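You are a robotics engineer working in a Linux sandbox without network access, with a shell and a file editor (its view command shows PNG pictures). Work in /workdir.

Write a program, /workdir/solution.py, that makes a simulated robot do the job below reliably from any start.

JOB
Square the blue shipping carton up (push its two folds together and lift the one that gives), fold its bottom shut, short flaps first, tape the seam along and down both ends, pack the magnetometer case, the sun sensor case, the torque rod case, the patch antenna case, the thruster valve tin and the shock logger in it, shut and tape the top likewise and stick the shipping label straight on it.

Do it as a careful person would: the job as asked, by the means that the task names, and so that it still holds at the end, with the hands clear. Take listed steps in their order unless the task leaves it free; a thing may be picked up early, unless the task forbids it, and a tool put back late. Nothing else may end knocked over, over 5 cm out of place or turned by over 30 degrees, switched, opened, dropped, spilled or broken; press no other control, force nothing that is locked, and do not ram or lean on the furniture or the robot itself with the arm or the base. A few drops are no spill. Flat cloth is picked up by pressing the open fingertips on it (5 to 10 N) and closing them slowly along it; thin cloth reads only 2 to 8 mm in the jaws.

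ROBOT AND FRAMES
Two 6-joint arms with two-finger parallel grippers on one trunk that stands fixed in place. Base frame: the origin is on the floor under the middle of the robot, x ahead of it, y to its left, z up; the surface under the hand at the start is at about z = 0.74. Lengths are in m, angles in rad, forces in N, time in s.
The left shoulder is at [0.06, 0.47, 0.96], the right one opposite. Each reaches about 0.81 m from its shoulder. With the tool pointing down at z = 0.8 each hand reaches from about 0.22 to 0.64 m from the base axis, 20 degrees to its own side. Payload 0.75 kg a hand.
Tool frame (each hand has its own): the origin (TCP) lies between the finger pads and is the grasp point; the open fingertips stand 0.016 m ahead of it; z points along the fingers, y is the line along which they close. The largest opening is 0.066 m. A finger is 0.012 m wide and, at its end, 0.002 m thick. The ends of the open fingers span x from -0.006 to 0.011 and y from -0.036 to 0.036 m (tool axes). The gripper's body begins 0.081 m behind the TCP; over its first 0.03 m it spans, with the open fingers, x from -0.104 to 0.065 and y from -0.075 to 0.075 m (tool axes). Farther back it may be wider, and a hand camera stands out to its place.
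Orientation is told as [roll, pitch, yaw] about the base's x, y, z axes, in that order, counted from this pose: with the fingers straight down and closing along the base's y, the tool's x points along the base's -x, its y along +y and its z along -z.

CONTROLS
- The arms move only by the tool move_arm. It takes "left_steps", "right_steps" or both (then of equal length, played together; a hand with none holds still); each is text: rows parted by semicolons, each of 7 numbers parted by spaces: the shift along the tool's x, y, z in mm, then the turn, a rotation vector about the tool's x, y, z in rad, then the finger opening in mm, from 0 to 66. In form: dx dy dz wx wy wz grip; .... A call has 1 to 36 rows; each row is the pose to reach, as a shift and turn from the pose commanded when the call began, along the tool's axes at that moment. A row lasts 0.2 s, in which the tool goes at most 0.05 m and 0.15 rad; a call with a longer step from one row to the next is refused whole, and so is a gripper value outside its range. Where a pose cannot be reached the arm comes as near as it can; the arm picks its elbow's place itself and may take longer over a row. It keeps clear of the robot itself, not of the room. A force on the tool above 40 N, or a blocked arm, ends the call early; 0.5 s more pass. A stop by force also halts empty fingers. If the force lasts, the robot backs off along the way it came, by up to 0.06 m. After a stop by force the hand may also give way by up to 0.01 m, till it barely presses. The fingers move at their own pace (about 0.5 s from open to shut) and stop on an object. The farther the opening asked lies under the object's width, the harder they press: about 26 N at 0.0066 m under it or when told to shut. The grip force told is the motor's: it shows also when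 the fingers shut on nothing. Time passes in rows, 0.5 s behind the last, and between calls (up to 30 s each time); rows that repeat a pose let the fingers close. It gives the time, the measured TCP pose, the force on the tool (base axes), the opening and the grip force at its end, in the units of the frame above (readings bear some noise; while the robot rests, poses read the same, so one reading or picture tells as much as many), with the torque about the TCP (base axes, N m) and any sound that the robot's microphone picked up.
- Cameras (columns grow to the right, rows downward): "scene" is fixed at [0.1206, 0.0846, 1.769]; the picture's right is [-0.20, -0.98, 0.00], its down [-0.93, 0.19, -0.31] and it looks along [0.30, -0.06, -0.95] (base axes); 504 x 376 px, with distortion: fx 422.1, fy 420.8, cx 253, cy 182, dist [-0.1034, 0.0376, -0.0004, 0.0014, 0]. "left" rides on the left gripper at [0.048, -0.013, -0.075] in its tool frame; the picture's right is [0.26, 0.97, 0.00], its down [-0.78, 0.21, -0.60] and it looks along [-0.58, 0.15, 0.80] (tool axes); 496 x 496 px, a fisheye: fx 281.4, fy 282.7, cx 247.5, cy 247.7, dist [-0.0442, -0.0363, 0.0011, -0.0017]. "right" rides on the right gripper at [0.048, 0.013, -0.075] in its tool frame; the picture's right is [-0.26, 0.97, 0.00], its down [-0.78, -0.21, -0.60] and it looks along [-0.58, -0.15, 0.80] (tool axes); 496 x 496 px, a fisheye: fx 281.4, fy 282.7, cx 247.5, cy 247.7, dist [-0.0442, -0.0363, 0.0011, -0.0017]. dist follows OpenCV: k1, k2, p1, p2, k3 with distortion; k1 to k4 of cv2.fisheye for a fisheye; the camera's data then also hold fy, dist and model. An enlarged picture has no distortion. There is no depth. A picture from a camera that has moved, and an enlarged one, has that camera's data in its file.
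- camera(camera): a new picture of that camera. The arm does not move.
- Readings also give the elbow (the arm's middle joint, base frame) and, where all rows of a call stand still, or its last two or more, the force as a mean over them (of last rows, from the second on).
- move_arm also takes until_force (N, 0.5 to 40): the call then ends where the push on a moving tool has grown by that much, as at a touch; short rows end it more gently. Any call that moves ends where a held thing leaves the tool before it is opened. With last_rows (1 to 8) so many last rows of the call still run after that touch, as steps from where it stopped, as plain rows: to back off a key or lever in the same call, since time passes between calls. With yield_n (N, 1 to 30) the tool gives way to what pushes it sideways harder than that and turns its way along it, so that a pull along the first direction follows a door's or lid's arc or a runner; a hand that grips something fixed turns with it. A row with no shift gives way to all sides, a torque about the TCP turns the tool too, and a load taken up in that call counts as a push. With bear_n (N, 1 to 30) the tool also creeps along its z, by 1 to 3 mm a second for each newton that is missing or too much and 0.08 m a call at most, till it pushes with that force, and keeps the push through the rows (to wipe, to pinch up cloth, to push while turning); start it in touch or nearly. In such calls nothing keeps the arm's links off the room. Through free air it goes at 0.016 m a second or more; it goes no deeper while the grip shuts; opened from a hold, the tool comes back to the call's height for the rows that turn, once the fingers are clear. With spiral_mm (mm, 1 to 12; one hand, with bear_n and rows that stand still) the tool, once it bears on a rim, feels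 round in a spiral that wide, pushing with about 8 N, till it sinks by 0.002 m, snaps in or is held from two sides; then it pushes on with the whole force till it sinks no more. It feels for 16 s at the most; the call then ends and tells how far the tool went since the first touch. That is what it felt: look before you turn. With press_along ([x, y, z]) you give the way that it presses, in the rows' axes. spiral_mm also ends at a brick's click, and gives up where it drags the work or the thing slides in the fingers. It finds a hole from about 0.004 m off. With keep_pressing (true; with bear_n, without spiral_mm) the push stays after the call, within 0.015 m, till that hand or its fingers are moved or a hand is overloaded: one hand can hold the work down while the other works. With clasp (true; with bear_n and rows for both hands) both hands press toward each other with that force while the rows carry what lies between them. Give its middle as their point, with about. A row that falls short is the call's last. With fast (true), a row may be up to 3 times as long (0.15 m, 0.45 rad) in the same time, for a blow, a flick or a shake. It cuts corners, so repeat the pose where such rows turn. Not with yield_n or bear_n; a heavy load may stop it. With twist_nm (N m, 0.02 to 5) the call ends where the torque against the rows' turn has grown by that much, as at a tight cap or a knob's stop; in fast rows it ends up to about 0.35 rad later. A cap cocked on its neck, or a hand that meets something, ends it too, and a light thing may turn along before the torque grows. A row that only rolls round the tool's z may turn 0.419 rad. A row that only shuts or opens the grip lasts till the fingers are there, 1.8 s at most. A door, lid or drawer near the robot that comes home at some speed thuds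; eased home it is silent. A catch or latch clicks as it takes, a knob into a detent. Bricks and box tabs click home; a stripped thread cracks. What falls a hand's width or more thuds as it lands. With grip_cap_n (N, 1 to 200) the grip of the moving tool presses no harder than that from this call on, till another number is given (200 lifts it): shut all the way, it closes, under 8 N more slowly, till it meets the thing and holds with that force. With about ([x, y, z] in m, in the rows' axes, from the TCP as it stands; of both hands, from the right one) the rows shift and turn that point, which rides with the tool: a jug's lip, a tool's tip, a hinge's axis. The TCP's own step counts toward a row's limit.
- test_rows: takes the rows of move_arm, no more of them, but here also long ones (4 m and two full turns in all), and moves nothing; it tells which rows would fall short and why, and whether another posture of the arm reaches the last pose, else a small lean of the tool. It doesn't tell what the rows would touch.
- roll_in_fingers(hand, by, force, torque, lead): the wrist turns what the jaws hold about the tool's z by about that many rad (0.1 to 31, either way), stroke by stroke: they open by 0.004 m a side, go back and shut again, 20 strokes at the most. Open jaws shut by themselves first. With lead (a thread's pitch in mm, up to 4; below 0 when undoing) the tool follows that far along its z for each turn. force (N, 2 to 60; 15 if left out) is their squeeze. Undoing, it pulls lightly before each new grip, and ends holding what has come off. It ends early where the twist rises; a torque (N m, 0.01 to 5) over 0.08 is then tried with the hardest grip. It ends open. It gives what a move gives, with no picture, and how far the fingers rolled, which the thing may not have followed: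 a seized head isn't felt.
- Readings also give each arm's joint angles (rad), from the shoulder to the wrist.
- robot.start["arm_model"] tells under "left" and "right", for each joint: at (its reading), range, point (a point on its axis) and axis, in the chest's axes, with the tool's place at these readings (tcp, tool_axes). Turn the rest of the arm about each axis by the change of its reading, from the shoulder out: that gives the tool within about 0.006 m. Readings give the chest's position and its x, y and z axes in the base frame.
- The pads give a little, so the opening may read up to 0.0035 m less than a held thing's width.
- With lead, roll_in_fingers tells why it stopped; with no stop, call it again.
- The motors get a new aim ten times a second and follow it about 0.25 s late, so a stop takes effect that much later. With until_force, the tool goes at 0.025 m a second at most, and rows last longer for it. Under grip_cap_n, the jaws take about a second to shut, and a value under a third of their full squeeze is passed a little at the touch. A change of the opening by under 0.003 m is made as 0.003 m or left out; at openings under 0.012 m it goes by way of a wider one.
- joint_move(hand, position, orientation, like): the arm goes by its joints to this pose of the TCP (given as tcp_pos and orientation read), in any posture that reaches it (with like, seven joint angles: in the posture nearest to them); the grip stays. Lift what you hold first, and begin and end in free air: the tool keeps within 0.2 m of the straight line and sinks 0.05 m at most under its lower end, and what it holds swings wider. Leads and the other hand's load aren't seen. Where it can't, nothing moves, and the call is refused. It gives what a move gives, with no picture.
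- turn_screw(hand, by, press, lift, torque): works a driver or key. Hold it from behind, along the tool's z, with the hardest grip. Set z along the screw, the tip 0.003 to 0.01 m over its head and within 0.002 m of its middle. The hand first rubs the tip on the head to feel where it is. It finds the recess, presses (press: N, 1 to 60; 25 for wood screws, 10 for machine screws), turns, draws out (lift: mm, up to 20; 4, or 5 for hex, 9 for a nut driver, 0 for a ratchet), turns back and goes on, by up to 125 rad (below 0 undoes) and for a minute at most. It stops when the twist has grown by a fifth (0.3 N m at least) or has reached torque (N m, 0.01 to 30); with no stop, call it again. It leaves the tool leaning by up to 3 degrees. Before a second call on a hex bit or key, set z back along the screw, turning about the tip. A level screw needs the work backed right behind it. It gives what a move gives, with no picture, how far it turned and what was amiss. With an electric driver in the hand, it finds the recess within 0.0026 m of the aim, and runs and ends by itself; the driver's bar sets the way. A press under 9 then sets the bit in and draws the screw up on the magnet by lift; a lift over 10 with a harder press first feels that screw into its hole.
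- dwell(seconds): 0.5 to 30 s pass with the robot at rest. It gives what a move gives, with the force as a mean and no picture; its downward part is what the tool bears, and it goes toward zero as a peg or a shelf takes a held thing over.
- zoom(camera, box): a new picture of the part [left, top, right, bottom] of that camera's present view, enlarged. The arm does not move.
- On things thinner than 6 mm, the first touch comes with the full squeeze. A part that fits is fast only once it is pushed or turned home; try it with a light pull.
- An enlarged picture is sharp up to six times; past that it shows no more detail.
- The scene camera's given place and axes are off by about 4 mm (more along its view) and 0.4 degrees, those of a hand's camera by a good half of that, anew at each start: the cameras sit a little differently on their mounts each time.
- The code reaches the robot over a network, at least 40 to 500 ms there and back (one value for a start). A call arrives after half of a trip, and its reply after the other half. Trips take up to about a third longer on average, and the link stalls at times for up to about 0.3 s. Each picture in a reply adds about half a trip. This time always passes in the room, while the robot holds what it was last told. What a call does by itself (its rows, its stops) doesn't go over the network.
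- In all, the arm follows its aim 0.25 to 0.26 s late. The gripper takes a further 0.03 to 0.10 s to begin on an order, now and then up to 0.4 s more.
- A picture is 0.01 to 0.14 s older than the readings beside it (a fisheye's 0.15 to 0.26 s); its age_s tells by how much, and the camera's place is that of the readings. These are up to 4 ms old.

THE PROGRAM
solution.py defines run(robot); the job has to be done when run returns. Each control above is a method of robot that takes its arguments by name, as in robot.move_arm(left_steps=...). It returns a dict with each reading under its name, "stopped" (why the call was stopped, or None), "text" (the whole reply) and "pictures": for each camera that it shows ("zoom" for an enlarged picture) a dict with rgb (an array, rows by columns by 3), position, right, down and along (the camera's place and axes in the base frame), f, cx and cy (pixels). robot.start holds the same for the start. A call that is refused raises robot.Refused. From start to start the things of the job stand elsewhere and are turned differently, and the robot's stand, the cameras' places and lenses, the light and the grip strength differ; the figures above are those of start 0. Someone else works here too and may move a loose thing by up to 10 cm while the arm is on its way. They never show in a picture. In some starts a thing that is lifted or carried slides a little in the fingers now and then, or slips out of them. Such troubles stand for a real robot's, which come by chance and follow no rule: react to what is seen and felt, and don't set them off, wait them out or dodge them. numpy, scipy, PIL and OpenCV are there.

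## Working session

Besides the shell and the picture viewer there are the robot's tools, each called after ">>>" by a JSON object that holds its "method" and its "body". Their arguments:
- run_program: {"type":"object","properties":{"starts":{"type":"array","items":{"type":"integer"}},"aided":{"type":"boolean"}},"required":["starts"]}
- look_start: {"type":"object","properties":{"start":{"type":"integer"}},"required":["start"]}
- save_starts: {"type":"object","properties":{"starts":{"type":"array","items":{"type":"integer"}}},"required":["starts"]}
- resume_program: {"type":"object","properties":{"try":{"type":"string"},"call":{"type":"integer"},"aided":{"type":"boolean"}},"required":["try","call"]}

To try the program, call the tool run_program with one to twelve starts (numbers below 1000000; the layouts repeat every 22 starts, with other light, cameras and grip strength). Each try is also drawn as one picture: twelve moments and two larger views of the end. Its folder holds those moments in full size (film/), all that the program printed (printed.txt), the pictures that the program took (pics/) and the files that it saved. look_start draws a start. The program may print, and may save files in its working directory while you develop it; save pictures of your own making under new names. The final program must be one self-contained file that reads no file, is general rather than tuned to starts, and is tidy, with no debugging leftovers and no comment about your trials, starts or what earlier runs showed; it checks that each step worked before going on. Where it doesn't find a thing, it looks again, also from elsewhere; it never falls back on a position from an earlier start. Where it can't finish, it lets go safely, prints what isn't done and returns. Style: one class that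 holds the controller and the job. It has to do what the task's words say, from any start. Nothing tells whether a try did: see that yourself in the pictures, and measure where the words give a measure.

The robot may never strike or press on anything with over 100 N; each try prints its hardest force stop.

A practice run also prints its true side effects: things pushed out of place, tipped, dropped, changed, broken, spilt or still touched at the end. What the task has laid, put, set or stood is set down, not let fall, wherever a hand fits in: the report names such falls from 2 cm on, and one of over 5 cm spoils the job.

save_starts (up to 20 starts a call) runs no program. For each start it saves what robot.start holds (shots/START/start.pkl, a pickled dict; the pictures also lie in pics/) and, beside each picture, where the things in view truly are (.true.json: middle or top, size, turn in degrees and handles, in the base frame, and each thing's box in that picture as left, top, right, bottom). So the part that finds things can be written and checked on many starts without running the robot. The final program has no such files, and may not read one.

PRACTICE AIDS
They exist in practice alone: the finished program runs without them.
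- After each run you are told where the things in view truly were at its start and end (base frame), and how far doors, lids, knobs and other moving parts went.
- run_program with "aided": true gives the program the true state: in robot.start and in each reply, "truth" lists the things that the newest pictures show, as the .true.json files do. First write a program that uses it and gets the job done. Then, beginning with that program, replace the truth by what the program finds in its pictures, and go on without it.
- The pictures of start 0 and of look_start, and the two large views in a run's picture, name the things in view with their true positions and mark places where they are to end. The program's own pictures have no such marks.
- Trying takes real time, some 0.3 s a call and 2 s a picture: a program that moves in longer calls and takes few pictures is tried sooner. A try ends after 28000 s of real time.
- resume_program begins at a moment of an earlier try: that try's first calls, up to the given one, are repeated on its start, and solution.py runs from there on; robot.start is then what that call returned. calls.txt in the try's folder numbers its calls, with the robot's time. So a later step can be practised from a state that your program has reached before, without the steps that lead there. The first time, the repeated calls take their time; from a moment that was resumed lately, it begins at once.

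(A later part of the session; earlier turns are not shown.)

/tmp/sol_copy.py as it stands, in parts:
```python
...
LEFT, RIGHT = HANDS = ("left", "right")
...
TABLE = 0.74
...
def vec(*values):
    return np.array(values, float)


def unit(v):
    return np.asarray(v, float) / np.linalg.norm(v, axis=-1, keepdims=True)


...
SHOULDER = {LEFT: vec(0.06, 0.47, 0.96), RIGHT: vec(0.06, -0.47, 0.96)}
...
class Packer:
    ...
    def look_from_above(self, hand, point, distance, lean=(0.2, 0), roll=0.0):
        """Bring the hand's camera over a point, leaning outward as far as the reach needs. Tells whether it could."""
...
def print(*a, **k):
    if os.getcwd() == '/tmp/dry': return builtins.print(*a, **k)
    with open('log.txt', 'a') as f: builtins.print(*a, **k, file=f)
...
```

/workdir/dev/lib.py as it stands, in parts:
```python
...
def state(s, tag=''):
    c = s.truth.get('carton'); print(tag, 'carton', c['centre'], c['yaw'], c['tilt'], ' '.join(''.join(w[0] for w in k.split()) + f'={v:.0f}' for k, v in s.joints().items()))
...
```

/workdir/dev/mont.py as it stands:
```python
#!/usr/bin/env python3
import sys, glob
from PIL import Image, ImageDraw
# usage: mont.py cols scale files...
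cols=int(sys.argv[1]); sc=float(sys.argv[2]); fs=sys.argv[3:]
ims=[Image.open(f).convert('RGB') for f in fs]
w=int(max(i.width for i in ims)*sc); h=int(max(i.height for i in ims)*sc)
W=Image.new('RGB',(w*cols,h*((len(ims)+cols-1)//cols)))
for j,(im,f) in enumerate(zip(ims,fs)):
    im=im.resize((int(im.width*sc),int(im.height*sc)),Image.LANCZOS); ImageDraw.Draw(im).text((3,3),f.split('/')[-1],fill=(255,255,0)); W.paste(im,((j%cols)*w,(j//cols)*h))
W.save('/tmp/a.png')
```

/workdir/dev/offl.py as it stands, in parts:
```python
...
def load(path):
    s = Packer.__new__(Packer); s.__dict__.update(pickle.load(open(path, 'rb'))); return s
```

```bash
cd /workdir; cat src/10_sight.py
```

```text
# ---------------------------------------------------------------- pictures
# A view is an enlarged picture, which has no distortion: rgb, the camera's pose, its focal length and its centre.

def camera_pose(picture):
    return pose(picture["position"], np.column_stack([picture[axis] for axis in ("right", "down", "along")]))


def project(view, points):
    """The pixels at which a view shows some points."""
    p = apply(inverse(view["pose"]), points)
    return view["centre"] + view["f"] * p[..., :2] / np.maximum(p[..., 2:], 0.004)


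def on_level(view, pixels, z):
    """The points at a height that a view shows at some pixels."""
    rays = np.c_[(np.reshape(pixels, (-1, 2)) - view["centre"]) / view["f"], np.ones(np.size(pixels) // 2)]
    rays, eye = rays @ view["pose"][:3, :3].T, view["pose"][:3, 3]
    return eye + rays * (z - eye[2]) / rays[:, 2:]


def lens_pixels(lens, p):
    """Where points, given in a camera's own axes, lie in its plain picture."""
    off = np.linalg.norm(p[:, :2], axis=1, keepdims=True) + 1e-9
    r = np.minimum(np.arctan2(off, p[:, 2:]), 1.1)
    if lens.get("model") != "fisheye":
        r = np.tan(r)
    k1, k2 = lens.get("dist", (0, 0))[:2]
    return vec(lens["cx"], lens["cy"]) + lens["f"] * p[:, :2] / off * r * (1 + k1 * r ** 2 + k2 * r ** 4)


def sample(image, pixels):
    at = np.asarray(pixels, np.float32).reshape(-1, pixels.shape[-2], 2)
    values = cv2.remap(image, at, None, cv2.INTER_LINEAR, borderMode=cv2.BORDER_REPLICATE)
    return values.reshape(pixels.shape[:-1] + image.shape[2:])


def filled(shape, outlines):
    """A mask in which the convex hull of each set of pixels is filled."""
    mask = np.zeros(shape, np.uint8)
    for outline in np.clip(outlines, -8000, 8000):
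        cv2.fillConvexPoly(mask, cv2.convexHull(np.round(outline * 8).astype(np.int32)), 255, shift=3)
    return mask


def silhouette(view, boxes):
    points = corners(boxes)
    ahead = (apply(inverse(view["pose"]), points)[..., 2] > 0.01).sum(1) >= 4
    return filled(view["rgb"].shape[:2], project(view, points[ahead]))


def rim(view, boxes, count=140):
    """Points on the outline of boxes: their edges, their shares along these, and their normals in the picture."""
    mask = silhouette(view, boxes)
    contours = cv2.findContours(mask, cv2.RETR_LIST, cv2.CHAIN_APPROX_NONE)[0]
    pixels = np.vstack([c[:, 0] for c in contours] + [np.zeros((2, 2))])
    pixels = pixels[::1 + len(pixels) // count]
    ends = corners(boxes)[:, EDGES].reshape(-1, 2, 3)
    a, b = project(view, ends).transpose(1, 0, 2)
    share = np.clip(((pixels[:, None] - a) * (b - a)).sum(2) / (((b - a) ** 2).sum(1) + 1e-9), 0, 1)
    miss = np.linalg.norm(a + share[..., None] * (b - a) - pixels[:, None], axis=2)
    edge = miss.argmin(1)
    share = share[np.arange(len(edge)), edge]
    normal = unit((b - a)[edge, ::-1] * (1, -1) + 1e-9)
    across = sample(mask, pixels[:, None] + normal[:, None] * vec(-5, -2.5, 2.5, 5)[:, None]) > 127
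    good = (across[:, :2] != across[:, 2:][:, ::-1]).all(1) & (across[:, 0] == across[:, 1]) & (miss.min(1) < 1.5)
    near, far = np.maximum(apply(inverse(view["pose"]), ends[edge])[..., 2].T, 0.004)
    share = share * near / (share * near + (1 - share) * far)
    return edge[good], share[good, None], (normal * np.where(across[:, :1], 1, -1))[good]


def rim_points(boxes, edge, share):
    ends = corners(boxes)[:, EDGES].reshape(-1, 2, 3)[edge]
    return ends[:, 0] * (1 - share) + ends[:, 1] * share


def find_edges(view, likeness, pixels, normals, reach):
    """How far along its normal each pixel is from where the likeness ends (or nan), and whether it is in sight."""
    step = np.maximum(reach / 10, 1)
    t = np.arange(-14, 15)
    at = pixels[:, None] + normals[:, None] * (step[:, None] * t)[..., None]
    like, colour = sample(likeness, at), sample(view["rgb"].astype(np.float32), at)
    hidden = (sample(view["hidden"], at) > 0) | (at < 1).any(2) | (at > np.subtract(likeness.shape[::-1], 2)).any(2)
    k, rows = np.arange(4, len(t) - 4), np.arange(len(pixels))
    blind = hidden[:, k - 3] | hidden[:, k] | hidden[:, k + 3]
    drop = np.where(blind, 0, sum(like[:, k - j] - like[:, k + j] for j in (1, 2, 3)) / 3)
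    best = (drop - 0.25 * np.abs(t[k]) * (step / reach)[:, None]).argmax(1)
    strip = colour[rows[:, None], k[best, None] + np.arange(-4, 5)]
    inner, outer = strip[:, :2].mean(1, keepdims=True), strip[:, -2:].mean(1, keepdims=True)
    cover = ((strip[:, 2:7] - outer) * (inner - outer)).sum(2) / (((inner - outer) ** 2).sum(2) + 1)
    offset = (t[k[best]] - 2.5 + np.clip(cover, 0, 1).sum(1)) * step
    return np.where(drop[rows, best] > 0.4, offset, np.nan), ~blind[:, len(k) // 2]


HUES = {CARTON: (210, 25), BOARD: (210, 25), GUN: (15, 30), TAPE: (30, 20), MAGNETOMETER: (137, 30),
        SUN_SENSOR: (48, 12), ROD: (260, 25), LOGGER: (23, 13)}  # each coloured thing's hue and its spread, in degrees


def circle(middle, radius):
    return middle + [radius * heading(turn) for turn in np.radians(np.arange(0, 360, 10))]


def tin_lids(view, image):
    """The middles of grey lids that bear the tin's white label, which shows more plainly than a lid's own edge."""
    z, light = TABLE + ITEMS[TIN][2], image.min(2)
    scale = view["f"] / math.dist(on_level(view, np.divide(light.shape[::-1], 2), z)[0], view["pose"][:3, 3])
    fine, close, wide = [np.ones((1 + 2 * round(size * scale / 2),) * 2, np.uint8) for size in (0.004, 0.012, 0.04)]
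    ground = cv2.morphologyEx(cv2.morphologyEx(light, cv2.MORPH_CLOSE, fine), cv2.MORPH_OPEN, wide)
    white = (light > 0.72 * cv2.dilate(light, close)) & (light > 1.35 * ground)
    for outline in cv2.findContours(np.uint8(white), cv2.RETR_LIST, cv2.CHAIN_APPROX_SIMPLE)[0]:
        middle, sides, _ = cv2.minAreaRect(np.float32(on_level(view, outline, z)[:, :2] * 1000))
        if np.allclose(sorted(sides), (24, 34), atol=4.5):
            middle = vec(*np.divide(middle, 1000), z)
            lid = sample(image, project(view, circle(middle, 0.022))) / np.percentile(sample(light, outline[:, 0]), 90)
            if 0.25 < np.median(lid.max(1)) < 0.58 and np.median(np.ptp(lid, axis=1)) < 0.2:
                yield middle


def likeness(name, view):
    """How much each pixel looks like a thing, from 0 to 1. Colours are taken relative to the light table."""
    image = cv2.GaussianBlur(view["rgb"].astype(np.float32), (0, 0), 0.7)
    plain = image[np.ptp(image, axis=2) < 0.25 * image.max(2)]
    if len(plain) > 1000:
        image = image * 160 / np.percentile(plain, 75, axis=0).astype(np.float32)
    hue, saturation, value = cv2.split(cv2.cvtColor(image / 160, cv2.COLOR_RGB2HSV))
    if name == TIN:
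        grey = np.clip((0.75 - value) / 0.22, 0, 1) * np.clip((0.25 - saturation) / 0.1, 0, 1) * (value > 0.28)
        for middle in tin_lids(view, image):
            lid, near = [filled(grey.shape, [project(view, circle(middle, radius))]) > 0 for radius in (0.024, 0.036)]
            grey[near] = lid[near]
        return grey
    if name == LABEL:
        return np.clip((image.min(2) / 160 - 0.4) / 0.45, 0, 1)
    saturation *= value / (value + 0.08)
    vivid, dark = np.clip((saturation - 0.15) / 0.2, 0, 1), np.clip((0.55 - value) / 0.25, 0, 1)
    own = dark * (value < 0.3) * (1 - vivid)
    if name != ANTENNA:
        own = vivid * np.clip((HUES[name][1] - np.abs(wrap(hue - HUES[name][0], 360))) / 5, 0, 1)
    if name in (*ITEMS, BOARD):
        band = 2 + int(0.005 * view["f"] / (view["pose"][2, 3] - TABLE))
        return np.maximum(vivid, dark) * (cv2.dilate(cv2.blur(own, (2, 2)), None, iterations=band) > 0.3)
    return np.maximum(own, dark * (1 - vivid)) if name == GUN else own


def around(point, reach):
    """The square area round a point, as two corners."""
    return np.array([point[:2] - reach, point[:2] + reach])


def level_grid(low, high, cell, z):
    x, y = np.meshgrid(*[np.arange(a, b, cell) for a, b in zip(low, high)])
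    return np.stack([x, y, np.full_like(x, z)], axis=2)


def likely_places(view, like, boxes, middle, area, turns):
    """The best few (score, x, y, turn) in an area at which boxes, turned about a middle, would match a view."""
    size = np.linalg.norm(corners(boxes) - middle, axis=2).max()
    cell = max(0.0015, size / 60)
    half = int(1.6 * size / cell) + 5
    grid = level_grid(area[0] - half * cell, area[1] + half * cell, cell, middle[2])
    pixels = project(view, grid)
    level = sample(like, pixels) * (sample(view["hidden"], pixels) == 0)
    ray = grid.mean((0, 1)) - view["pose"][:3, 3]
    scores = []
    for turn in turns:
        points = (corners(boxes) - middle) @ rot(UP * turn).T
        mask = filled((2 * half + 1,) * 2, (points - points[..., 2:] * ray / ray[2])[..., :2] / cell + half) // 255
        inner, outer = mask - cv2.erode(mask, None, iterations=3), cv2.dilate(mask, None, iterations=4) - mask
        scores.append(cv2.filter2D(level, -1, inner / inner.sum() - outer / outer.sum())[half:-half, half:-half])
    best, places = np.max(scores, axis=0), []
    while len(places) < 3 and best.max() > 0.12:
        row, column = np.unravel_index(best.argmax(), best.shape)
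        turn = turns[np.argmax([score[row, column] for score in scores])]
        places.append((best[row, column], *grid[row + half, column + half, :2], turn))
        cv2.circle(best, (int(column), int(row)), half // 2, 0, -1)
    return places


def table_edge(view):
    """The x of the table's near edge: the last place, going away from the robot, where the level grows much lighter."""
    grid = level_grid((0.12, -0.45), (0.4, 0.45), 0.002, TABLE)
    light = sample(view["rgb"].max(2).astype(np.float32), project(view, grid))
    rise = np.median(light[:, 5:] - light[:, :-5], axis=0) / np.median(light[:, -20:])
    return grid[0, 2 + np.flatnonzero(rise >= min(0.1, rise.max()))[-1], 0]


# What is estimated on the way: each arm's zero points and the play in its joints, each camera's shift and turn on
# its mount, each thing's shift and turn from where it was taken to be, and the carton's shear and upper flaps.
SCENE, FOLDS = "scene", "folds"
SPREADS = {FOLDS: np.ones(5), ("mount", SCENE): vec(0.003, 0.003, 0.006, 0.005, 0.005, 0.005),
           **{("mount", hand): vec(0.0015, 0.0015, 0.0015, 0.003, 0.003, 0.003) for hand in HANDS},
           **{("zero", hand): vec(0.015, 0.012, 0.012, 0.045, 0.04, 0.04) for hand in HANDS},
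           **{("play", hand): vec(0.003, 0.003, 0.003, 0.005, 0.005, 0.005) for hand in HANDS},
           **{name: np.ones(6) for name in (CARTON, *SHAPES)}}
PART = {key: slice(end - len(spread), end)
        for (key, spread), end in zip(SPREADS.items(), np.cumsum([len(s) for s in SPREADS.values()]))}
EXACT = 1e-4  # the spread of what is taken as known
ENOUGH = 0.55  # the share of its outline that has to fit for a thing to count as seen
LYING, STANDING = [0.15] + [0.02] * 4, [0.04] + [0.15] * 4  # how unsure a guess at the shear and the flaps is
```

```bash
cd /workdir; sed -n 41,60p runs/139_start138/log.txt | cut -c1-200; ls runs/139_start138/film | head -3; python3 dev/mont.py 3 1 runs/139_start138/f0006_carton.png runs/139_start138/f0191_carton.png runs/139_start138/f0045_torque.png runs/139_start1064/f0006_carton.png runs/139_start1064/f0010_magnetometer.png runs/139_start1064/f0027_sun.png; cat shots/1064/pics/*scene*.true.json | python3 -c "
import json,sys
d=json.load(sys.stdin)
for t in (d if isinstance(d,list) else d.get('things',d)): print(t.get('name'), t.get('centre') or t.get('middle'), t.get('yaw'))"
```

```text
 truth None 
checkpoint s0 call 188
== 1 check the arms by their cameras
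  [191] fit carton left 0.02 [ 0.427 -0.03   0.74 ] 95.3 [2. 0. 0. 0. 0.] [-0.7 -0.1 -0.6  3.7  2.6  1.8]
  [192] fit carton scene 0.88 [ 0.426 -0.031  0.74 ] 95.2 [2. 0. 0. 0. 0.] 
  [195] fit carton left 0.24 [ 0.43  -0.028  0.74 ] 95.2 [2. 0. 0. 0. 0.] [-1.8  1.3 -0.8  2.4  0.9  2.8]
  [196] fit carton scene 0.82 [ 0.426 -0.031  0.74 ] 95.0 [2. 0. 0. 0. 0.] 
  [199] fit carton left 0.28 [ 0.425 -0.029  0.74 ] 95.0 [2. 0. 0. 0. 0.] [-0.7  0.1 -0.8  3.8  1.6 -1.4]
  [200] fit carton scene 0.81 [ 0.426 -0.031  0.74 ] 95.2 [2. 0. 0. 0. 0.] 
  [203] fit carton left 0.04 [ 0.426 -0.031  0.74 ] 95.1 [2. 0. 0. 0. 0.] [-0.4 -0.  -0.5  4.   2.4 -0.6]
  [204] fit carton scene 0.88 [ 0.426 -0.03   0.74 ] 95.2 [2. 0. 0. 0. 0.] 
Mishap: the left hand's camera doesn't show the carton.
  [208] fit carton left 0.03 [ 0.426 -0.03   0.74 ] 95.2 [2. 0. 0. 0. 0.] [-0.7 -0.  -0.6  3.7  2.8  1.8]
  [209] fit carton scene 0.84 [ 0.426 -0.031  0.74 ] 95.2 [2. 0. 0. 0. 0.] 
  [212] fit carton left 0.22 [ 0.427 -0.029  0.74 ] 95.2 [2. 0. 0. 0. 0.] [-2.   1.3 -0.8  2.5  0.9  2.6]
  [213] fit carton scene 0.80 [ 0.426 -0.031  0.74 ] 95.0 [2. 0. 0. 0. 0.] 
  [216] fit carton left 0.30 [ 0.425 -0.03   0.74 ] 95.0 [2. 0. 0. 0. 0.] [-0.8  0.2 -0.9  3.8  1.4 -1.1]
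  [217] fit carton scene 0.81 [ 0.426 -0.031  0.74 ] 95.2 [2. 0. 0. 0. 0.] 
  [220] fit carton left 0.04 [ 0.426 -0.031  0.74 ] 95.1 [2. 0. 0. 0. 0.] [-0.4 -0.  -0.5  4.1  2.4 -0.7]
  [221] fit carton scene 0.91 [ 0.426 -0.031  0.74 ] 95.2 [2. 0. 0. 0. 0.] 
00_0s.png
01_26s.png
02_45s.png
blue shipping carton [0.396, -0.042, 0.742] -89.0
magnetometer case [0.553, 0.166, 0.754] 115.0
blue shipping carton inside None -89.0
sun sensor case [0.293, 0.323, 0.753] 84.0
torque rod case [0.381, 0.162, 0.754] 129.0
patch antenna case [0.48, 0.294, 0.751] 128.0
thruster valve tin [0.368, 0.384, 0.756] -117.0
shock logger [0.284, 0.19, 0.75] 113.0
shipping label [0.678, -0.421, 0.815] -109.0
blue shipping carton front bottom flap [0.302, -0.043, 0.742] None
blue shipping carton left bottom flap [0.305, -0.008, 0.749] None
blue shipping carton left wall [0.395, -0.007, 0.749] None
blue shipping carton back bottom flap [0.304, -0.213, 0.752] None
blue shipping carton back wall [0.398, -0.212, 0.752] None
blue shipping carton left top flap [0.485, -0.006, 0.749] None
blue shipping carton front top flap [0.49, -0.041, 0.742] None
```

View /tmp/a.png

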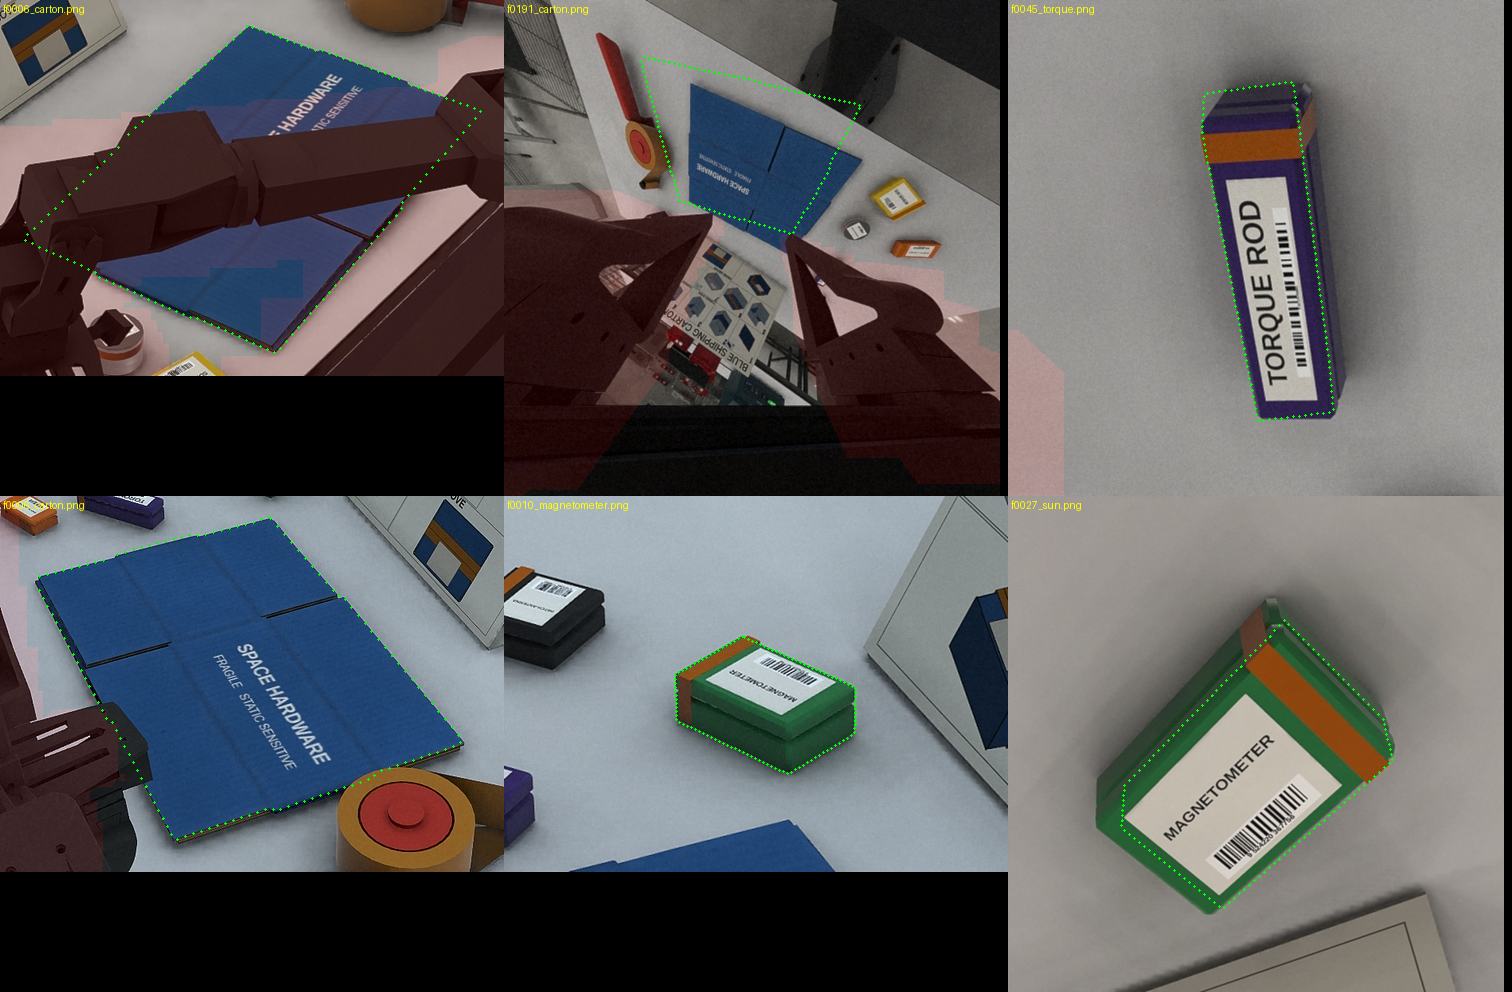

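```bash
cd /workdir; ls runs/139_start138 | grep -v '^f0'; python3 dev/mont.py 3 1 runs/139_start138/f0192_carton.png runs/139_start138/f0195_carton.png runs/139_start138/f0196_carton.png runs/139_start138/f0199_carton.png runs/139_start138/film/00_0s.png $(ls runs/139_start138/film/* | tail -1)
```

```text
calls.txt
film
film.png
log.txt
pics
printed.txt
s0.pkl
s1.pkl
solution.py
```

View /tmp/a.png

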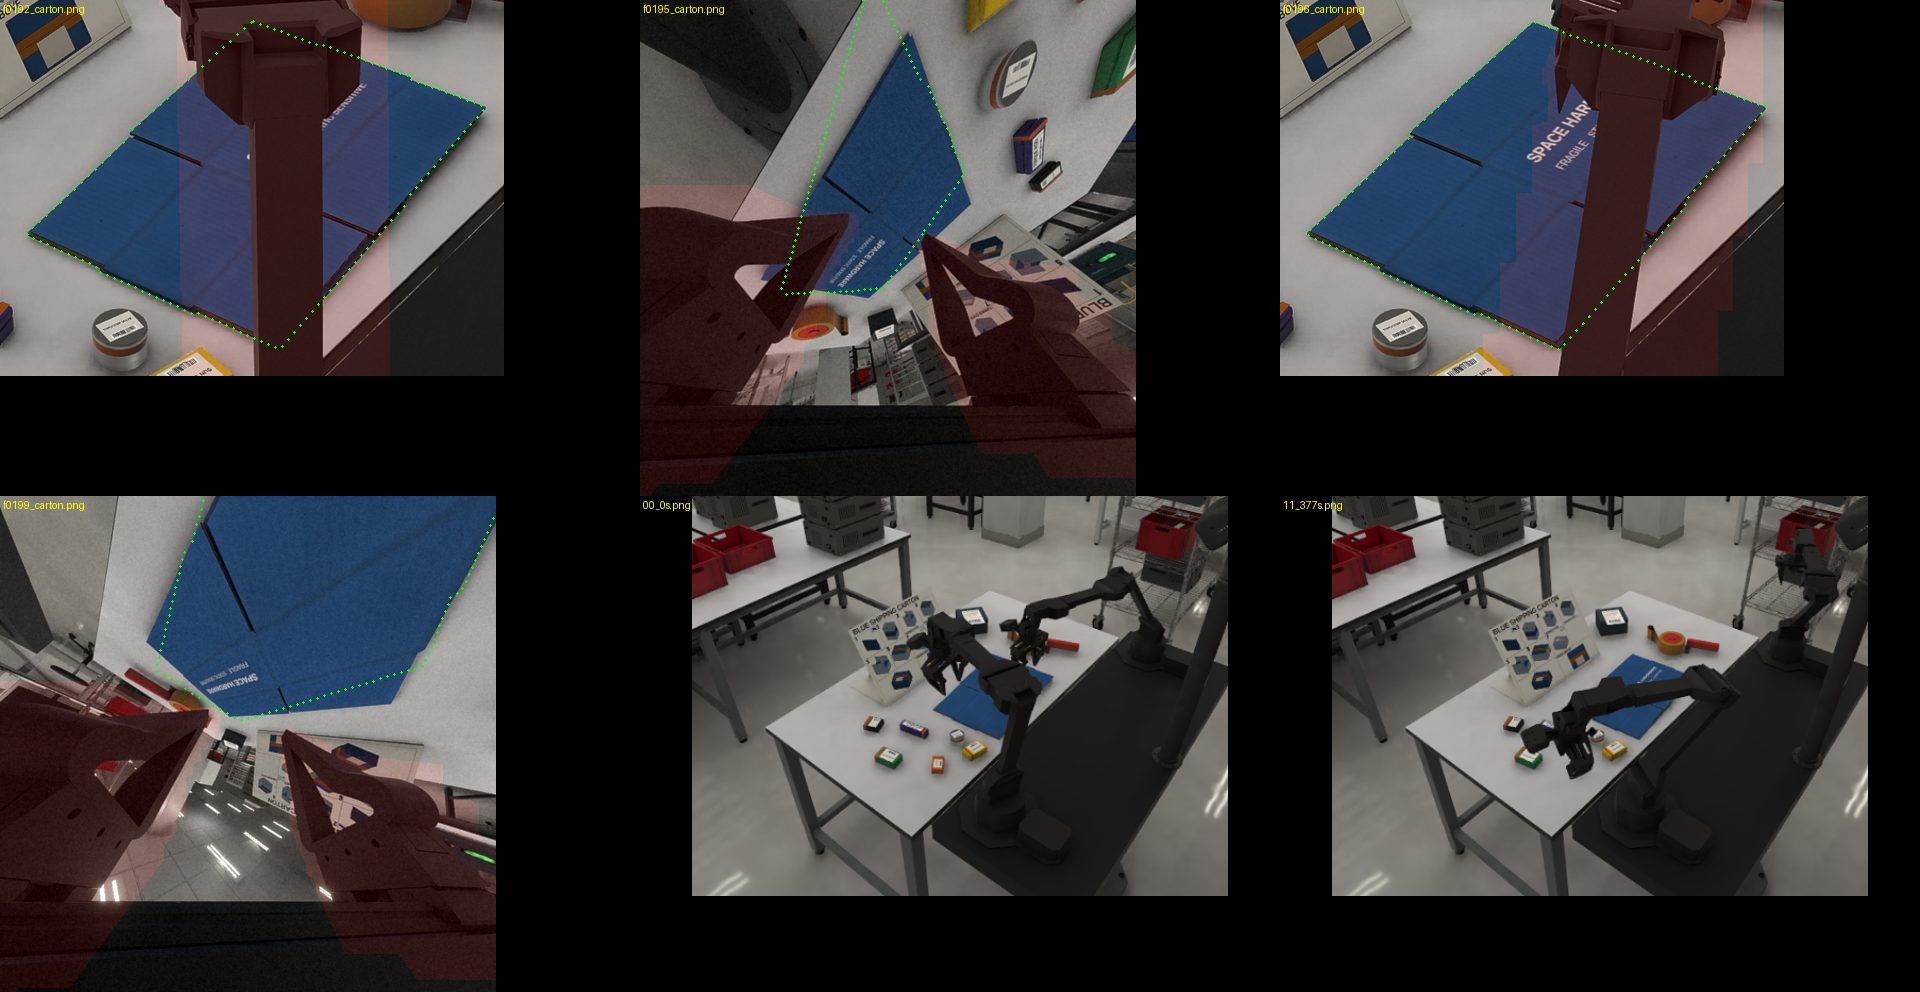

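```bash
cd /workdir; cat dev/offl.py; cat /tmp/cams.py | head -20; cat > /tmp/t5.py <<'E'
exec(open('/workdir/dev/offl.py').read())
s=load('runs/139_start138/s0.pkl')
s.state[:]=0
s.travel=lambda hand,q,*a,**k: setattr(s,'lastq',q)
print(s.edge)
for x in np.arange(0.26,0.75,0.055):
    row=''
    for y in np.arange(-0.66,0.66,0.055):
        point=vec(x,y,TABLE); hand=LEFT if y>0 else RIGHT
        nearer = point + unit((SHOULDER[hand] - point) * (1, 1, 0)) * 0.06
        row+='#' if s.look_from_above(hand,nearer,0.25) else '.'
    print('%.2f'%x,row)
E
python3 /tmp/t5.py; sed -n 1,30p runs/139_start1064/calls.txt | cut -c1-150
```

```text
# offline: load a checkpoint into a Packer with no robot
import sys, pickle, glob, os
_src = ''.join(open(f).read() for f in sorted(glob.glob('/workdir/src/[0-8][0-9]_*.py'))) + open('/workdir/src/dev.py').read()
exec(_src)
import builtins; print = builtins.print
def load(path):
    s = Packer.__new__(Packer); s.__dict__.update(pickle.load(open(path, 'rb'))); return s
import json,glob,re
import numpy as np
seen={}
for f in glob.glob('/workdir/runs/*/pics/000_scene.json')+glob.glob('/workdir/shots/*/pics/000_scene.json'):
    m=re.search(r'start(\d+)|shots/(\d+)',f); k=int(m.group(1) or m.group(2))
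    d=json.load(open(f)); seen[k]=d
if __name__=='__main__':
  print(len(seen))
  for k,d in sorted(seen.items(), key=lambda kv:-kv[1]['position'][1]):
    if abs(d['position'][1])>0.42 or d['position'][0]<-0.1 or d['position'][0]>0.35: print(k, k%22, np.round(d['position'],2), np.round(d['along'],2), d['f'])
0.2420000000000001
0.26 ########################
0.32 ########################
0.37 ########################
0.42 ########################
0.48 ########################
0.53 ########################
0.59 ########################
0.65 ########################
0.70 ########################
1 0.8 s joint_move
2 1.6 s joint_move
3 6.2 s move_arm
4 13.1 s move_arm
5 13.2 s zoom
6 13.6 s zoom
7 14.3 s zoom
8 14.6 s zoom
9 14.7 s zoom
10 15.2 s zoom
11 15.8 s zoom
12 16.3 s zoom
13 16.6 s zoom
14 16.9 s zoom
15 17.0 s zoom
16 17.2 s zoom
17 17.3 s zoom
18 17.4 s zoom
19 17.6 s zoom
20 18.4 s zoom
21 18.7 s zoom
22 19.0 s zoom
23 24.2 s move_arm
24 25.3 s dwell
25 25.4 s zoom
26 26.6 s dwell
27 26.7 s zoom
28 28.1 s dwell
29 28.2 s zoom
30 29.7 s move_arm
```

```bash
cd /workdir; cat > /tmp/t5.py <<'E'
exec(open('/workdir/dev/offl.py').read())
s=load('runs/139_start1064/s0.pkl')
print(s.edge)
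E
python3 /tmp/t5.py; ls runs/139_start1064/pics | head -8; python3 dev/mont.py 3 1 runs/139_start1064/pics/001_zoom.png runs/139_start1064/pics/000_scene.png  runs/139_start1064/film/05*
```

```text
0.3580000000000002
000_left.json
000_left.png
000_right.json
000_right.png
000_scene.json
000_scene.png
007_zoom.json
007_zoom.pngTraceback (most recent call last):
  File "/workdir/dev/mont.py", line 6, in <module>
    ims=[Image.open(f).convert('RGB') for f in fs]
         ~~~~~~~~~~^^^
    fp = builtins.open(filename, "rb")
FileNotFoundError: [Errno 2] No such file or directory: 'runs/139_start1064/pics/001_zoom.png'
```

View /tmp/a.png

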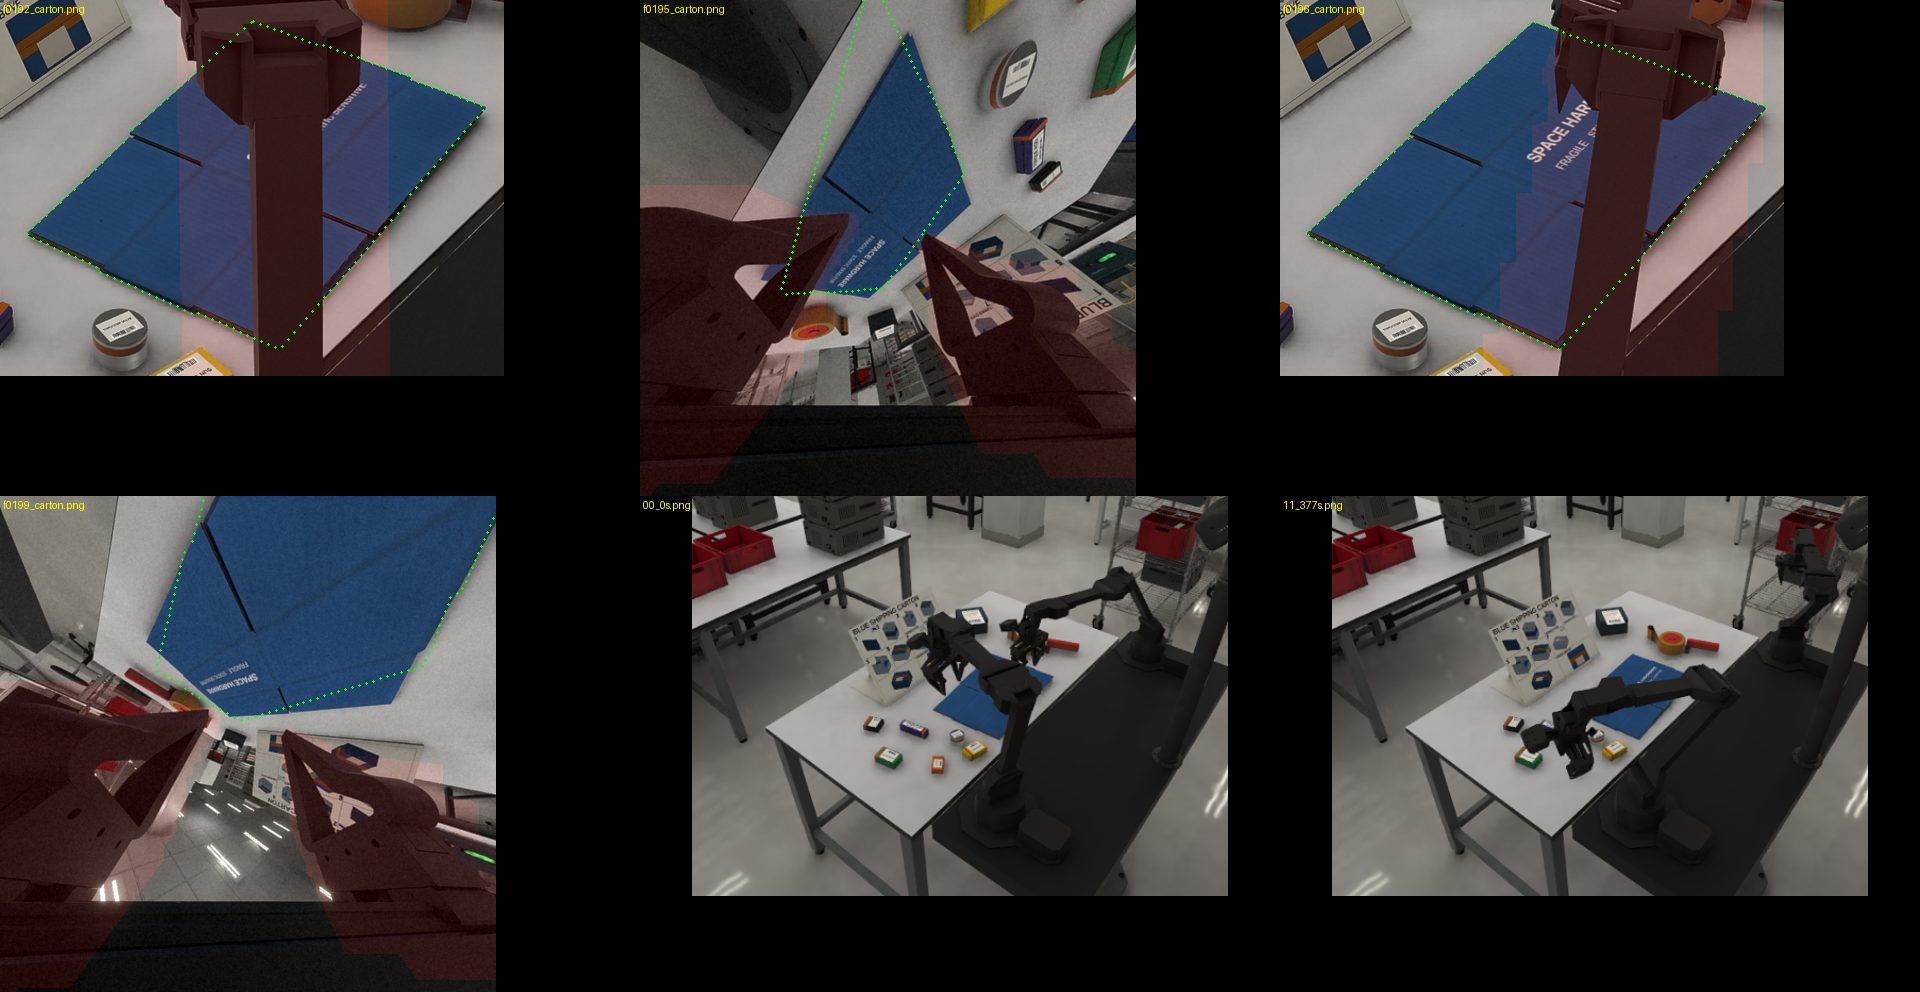

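```bash
cd /workdir; cat > /tmp/t5.py <<'E'
import pickle,glob,re,collections,sys
exec(open('/workdir/dev/offl.py').read())
d=collections.defaultdict(list)
for f in sorted(glob.glob('runs/1[0-9][0-9]_start*/s0.pkl')):
    k=int(re.search(r'start(\d+)',f).group(1))
    try: d[k%22].append((k,round(float(pickle.load(open(f,'rb'))['edge']),3)))
    except Exception as e: pass
for k in sorted(d): print(k, sorted(set(d[k])))
E
python3 /tmp/t5.py; python3 dev/mont.py 3 1 runs/139_start1064/pics/007_zoom.png runs/139_start1029/pics/007_zoom.png runs/139_start1077/pics/007_zoom.png;  awk '/checkpoint s2/{p=1} p' runs/139_start1029/log.txt | cut -c1-200 | head -50
```

```text
0 [(0, 0.202), (44, 0.196), (66, 0.196), (88, 0.182), (110, 0.198), (132, 0.196)]
1 [(23, 0.198), (45, 0.198), (67, 0.198), (89, 0.196), (133, 0.206), (1013, 0.206)]
2 [(24, 0.244), (68, 0.254), (90, 0.25), (134, 0.25)]
3 [(3, 0.306), (47, 0.29), (69, 0.298), (135, 0.294)]
4 [(26, 0.244), (48, 0.25), (70, 0.248), (92, 0.246), (136, 0.238), (1038, 0.262)]
5 [(27, 0.246), (71, 0.264), (137, 0.24), (1061, 0.248)]
6 [(6, 0.248), (50, 0.25), (72, 0.256), (138, 0.242), (1084, 0.238)]
7 [(7, 0.244), (29, 0.244), (51, 0.248), (73, 0.242), (139, 0.248)]
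8 [(30, 0.194), (74, 0.194), (118, 0.188), (140, 0.198), (1064, 0.358)]
9 [(9, 0.244), (53, 0.246), (75, 0.252), (97, 0.254), (141, 0.236)]
10 [(32, 0.252), (54, 0.25), (76, 0.248), (120, 0.24), (142, 0.248)]
11 [(11, 0.246), (33, 0.244), (77, 0.254), (121, 0.25), (143, 0.244)]
12 [(34, 0.25), (78, 0.252), (100, 0.25), (122, 0.246)]
13 [(13, 0.258), (35, 0.242), (57, 0.254), (79, 0.258), (101, 0.248), (123, 0.252)]
14 [(14, 0.248), (36, 0.248), (80, 0.248), (102, 0.256), (124, 0.244), (1026, 0.248)]
15 [(37, 0.24), (81, 0.25), (103, 0.252), (125, 0.252)]
16 [(38, 0.244), (60, 0.242), (82, 0.246), (104, 0.246), (126, 0.252)]
17 [(39, 0.246), (61, 0.246), (83, 0.248), (105, 0.252), (127, 0.252), (1029, 0.236)]
18 [(40, 0.246), (84, 0.252), (106, 0.242), (128, 0.252), (1096, 0.234)]
19 [(41, 0.244), (85, 0.25), (107, 0.242), (129, 0.24), (1053, 0.256)]
20 [(20, 0.2), (130, 0.2)]
21 [(21, 0.238), (131, 0.242), (1077, 0.256)]
checkpoint s2 call 99
== 3 square the carton up
  [100] fit carton scene 0.98 [ 0.515 -0.149  0.747] 102.2 [ 2. -0. -0. -0.  1.] 
  easiest take the patch antenna case ['T', 0.055, 0] {'l': (0.87, [-0.7, 0.3, 1.9, 0.0, 0.9, -2.8])}
  easiest take the thruster valve tin ['T', 0.048, 0] {'l': (0.75, [-0.3, 0.7, 1.2, 0.0, 1.2, 1.2])}
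  easiest take the shock logger ['T', 0.036, 0] {'l': (0.86, [-0.2, 0.2, 2.2, 0.0, 0.8, -2.3])}
  easiest reach the folds [0, 28, 0, 0, 0, 0] {'l': (0.99, [-0.7, 0.7, 1.4, -0.5, 0.7, -0.5])}
  easiest reach the folds [0, 20, 0, 0, 0, 0] {'r': (0.98, [0.1, 0.7, 1.3, 0.4, 1.2, -0.3])}
  [104] fit carton left 0.93 [ 0.514 -0.151  0.747] 103.7 [ 2. -1. -0. -0.  1.] [ 0.9 -0.1  0.2 -2.2  1.1  0. ]
  [106] fit carton right 1.03 [ 0.515 -0.151  0.746] 102.5 [ 2. -1. -1.  0.  1.] [-1.  -0.4  0.4  2.4  0.5 -2.8]
[107] t=177 mv | l [0.469 0.063 0.748] e[1 0 3] F[-4  4  2] g0.0/23 | r [ 0.559 -0.347  0.758] e[0 0 2] F[3 0 2] g36.1
[108] t=178 mv | l [0.47  0.062 0.743] e[ 2 -1  3] F[-4  4  2] g0.0/22 | r [ 0.558 -0.347  0.749] e[-1  1  1] F[-1  0  2] g36.1
[109] t=179 mv | l [0.47  0.062 0.741] e[ 3 -1  3] F[-4  3  2] g0.0/22 | r [ 0.558 -0.347  0.748] e[-1  1  3] F[-6 -1  5] g36.1
[110] t=180 mv | l [0.471 0.061 0.741] e[ 3 -2  5] F[-1  3  5] g0.0/22 | r [ 0.558 -0.346  0.748] e[-1  1  4] F[-12  -3   9] g35.9
[111] t=182 mv | l [0.471 0.053 0.744] e[ 2 -1  2] F[-5  5  3] g0.0/22 | r [ 0.556 -0.337  0.756] e[-1  1 -1] F[ 8  1 -3] g36.1
[112] t=184 mv | l [0.475 0.049 0.748] e[  9  21 -14] F[-5 20 -2] g0.0/23 | r [ 0.551 -0.336  0.754] e[  7 -34  -2] F[  0 -19   1] g38.9/8
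[113] t=187 mv | l [0.471 0.051 0.745] e[  4  17 -13] F[-2 10 -1] g0.0/23 | r [ 0.55  -0.317  0.822] e[ 10 -23   4] F[  1 -12   0] g37.5/5
[114] t=195 mv | l [0.468 0.051 0.75 ] e[ 0  7 -9] F[ 4 -2 -4] g0.0/23 | r [ 0.526 -0.207  0.919] e[ 5 -2 12] F[ 0 -2  1] g36.1
[115] t=197 mv | l [0.473 0.048 0.749] e[ 3 -2  4] F[-3  3  2] g0.0/22 | r [ 0.544 -0.287  0.869] e[0 1 2] F[1 0 2] g36.1
[116] t=200 mv | l [0.461 0.099 0.828] e[-1  2 -1] F[ 4 -4 -2] g0.0/22 | r [ 0.555 -0.336  0.949] e[0 0 0] F[ 0  0 -2] g36.1
  [119] fit carton scene 0.97 [ 0.516 -0.144  0.779] 102.0 [23.  0. -0.  0.  1.] 
  easiest reach the folds [0, 28, 0, 0.04, 0, 1] {'l': (0.99, [-0.7, 0.7, 1.4, -0.5, 0.7, -0.5])}
  easiest reach the folds [0, 28, 0, 0.04, 0, 1] {'r': (0.99, [0.1, 0.7, 1.2, 0.5, 1.3, -0.3])}
  [123] fit carton left 0.95 [ 0.516 -0.145  0.779] 103.3 [23.  0. -0.  0.  1.] [ 0.9 -0.2  0.2 -2.2  1.   0.2]
  [125] fit carton right 1.01 [ 0.517 -0.145  0.779] 102.4 [23.  0.  0.  1.  2.] [-0.9 -0.3  0.3  2.3  0.6 -2.7]
[126] t=225 mv | l [0.47  0.063 0.745] e[-1 -2  2] F[-5  5  3] g0.0/22 | r [ 0.558 -0.333  0.799] e[ 0 -1  1] F[ 0 -1  2] g36.1
[127] t=227 mv | l [0.474 0.044 0.754] e[2 1 3] F[-6  6  3] g0.0/22 | r [ 0.551 -0.312  0.795] e[ 3 -6  0] F[ 4 -2  3] g36.8/2
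[128] t=233 mv | l [0.493 0.021 0.763] e[15 15  4] F[-2 16  8] g0.0/22 | r [ 0.538 -0.233  0.9  ] e[ 20 -21  24] F[  8 -14  24] g45.8/31
[129] t=236 mv | l [0.482 0.07  0.841] e[-1  0 -2] F[ 5 -4 -4] g0.0/22 | r [ 0.519 -0.211  0.876] e[1 0 0] F[ 2 -1  2] g35.9
[131] t=249 mv | l [0.15  0.609 1.041] e[-1 -2 -2] F[2 2 0] g0.0/23 | r [ 0.502 -0.113  0.83 ] e[1 0 2] F[-5 -4  1] g35.9
[132] t=252 mv | l [0.15  0.609 1.041] e[-1 -2 -2] F[2 2 0] g0.0/22 | r [ 0.52  -0.195  0.885] e[ 0  0 -2] F[ 9  3 -1] g35.9
[133] t=254 mv | l [0.15  0.609 1.041] e[-1 -2 -2] F[2 1 0] g0.0/23 | r [ 0.533 -0.221  0.903] e[ 0  1 -2] F[ 9  3 -1] g35.9
[134] t=255 mv | l [0.15  0.609 1.041] e[-1 -2 -2] F[1 1 1] g0.0/22 | r [ 0.544 -0.27   0.982] e[ 1  0 -1] F[-1  0 -3] g35.9
  [136] fit carton scene 0.16 [ 0.51  -0.092  0.829] 97.5 [102.  -0.   0.  -0.   0.] 
  [136] fit carton scene 0.06 [ 0.514 -0.151  0.817] 96.5 [61.  0.  0. -0.  0.] 
  [136] fit carton scene 0.05 [ 0.537 -0.169  0.798] 103.4 [45.  0.  0.  0.  0.] 
  [136] fit carton scene 0.07 [ 0.534 -0.165  0.773] 102.4 [20.  0.  0. -0.  0.] 
  [136] fit carton scene 0.02 [ 0.544 -0.204  0.746] 103.2 [2. 0. 0. 0. 0.] 
  [136] fit carton scene 0.16 [ 0.51  -0.092  0.829] 97.5 [102.  -0.   0.  -0.   0.] 
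  [137] fit carton scene 0.22 [0.502 0.049 0.828] 99.6 [95.  0.  0.  0.  0.] 
  [138] fit carton scene 0.02 [ 0.384 -0.066  0.829] 103.6 [89.  0.  0.  0.  0.] 
  [136] fit carton scene 0.18 [ 0.507 -0.09   0.829] 97.8 [99. -0. -0. -1.  0.] 
  [139] fit carton scene 0.42 [ 0.429 -0.015  0.817] 96.0 [58.  0.  1.  0.  0.] 
  [136] fit carton scene 0.09 [ 0.515 -0.148  0.817] 96.0 [60.  0. -0. -0.  0.] 
  [140] fit carton scene 0.14 [ 0.505 -0.027  0.798] 108.3 [42.  0. -0. -0.  0.] 
  [136] fit carton scene 0.05 [ 0.536 -0.163  0.798] 103.3 [45.  0.  0.  0.  0.] 
  [141] fit carton scene 0.32 [ 0.485 -0.024  0.773] 99.7 [24.  0. -0.  0.  0.] 
  [136] fit carton scene 0.07 [ 0.532 -0.165  0.773] 104.1 [20.  0.  0.  0.  0.] 
  [142] fit carton scene 0.11 [ 0.508 -0.041  0.746] 107.7 [13.  0.  0. -0.  0.] 
  [136] fit carton scene 0.02 [ 0.541 -0.186  0.746] 103.9 [2. 0. 0. 0. 0.] 
```

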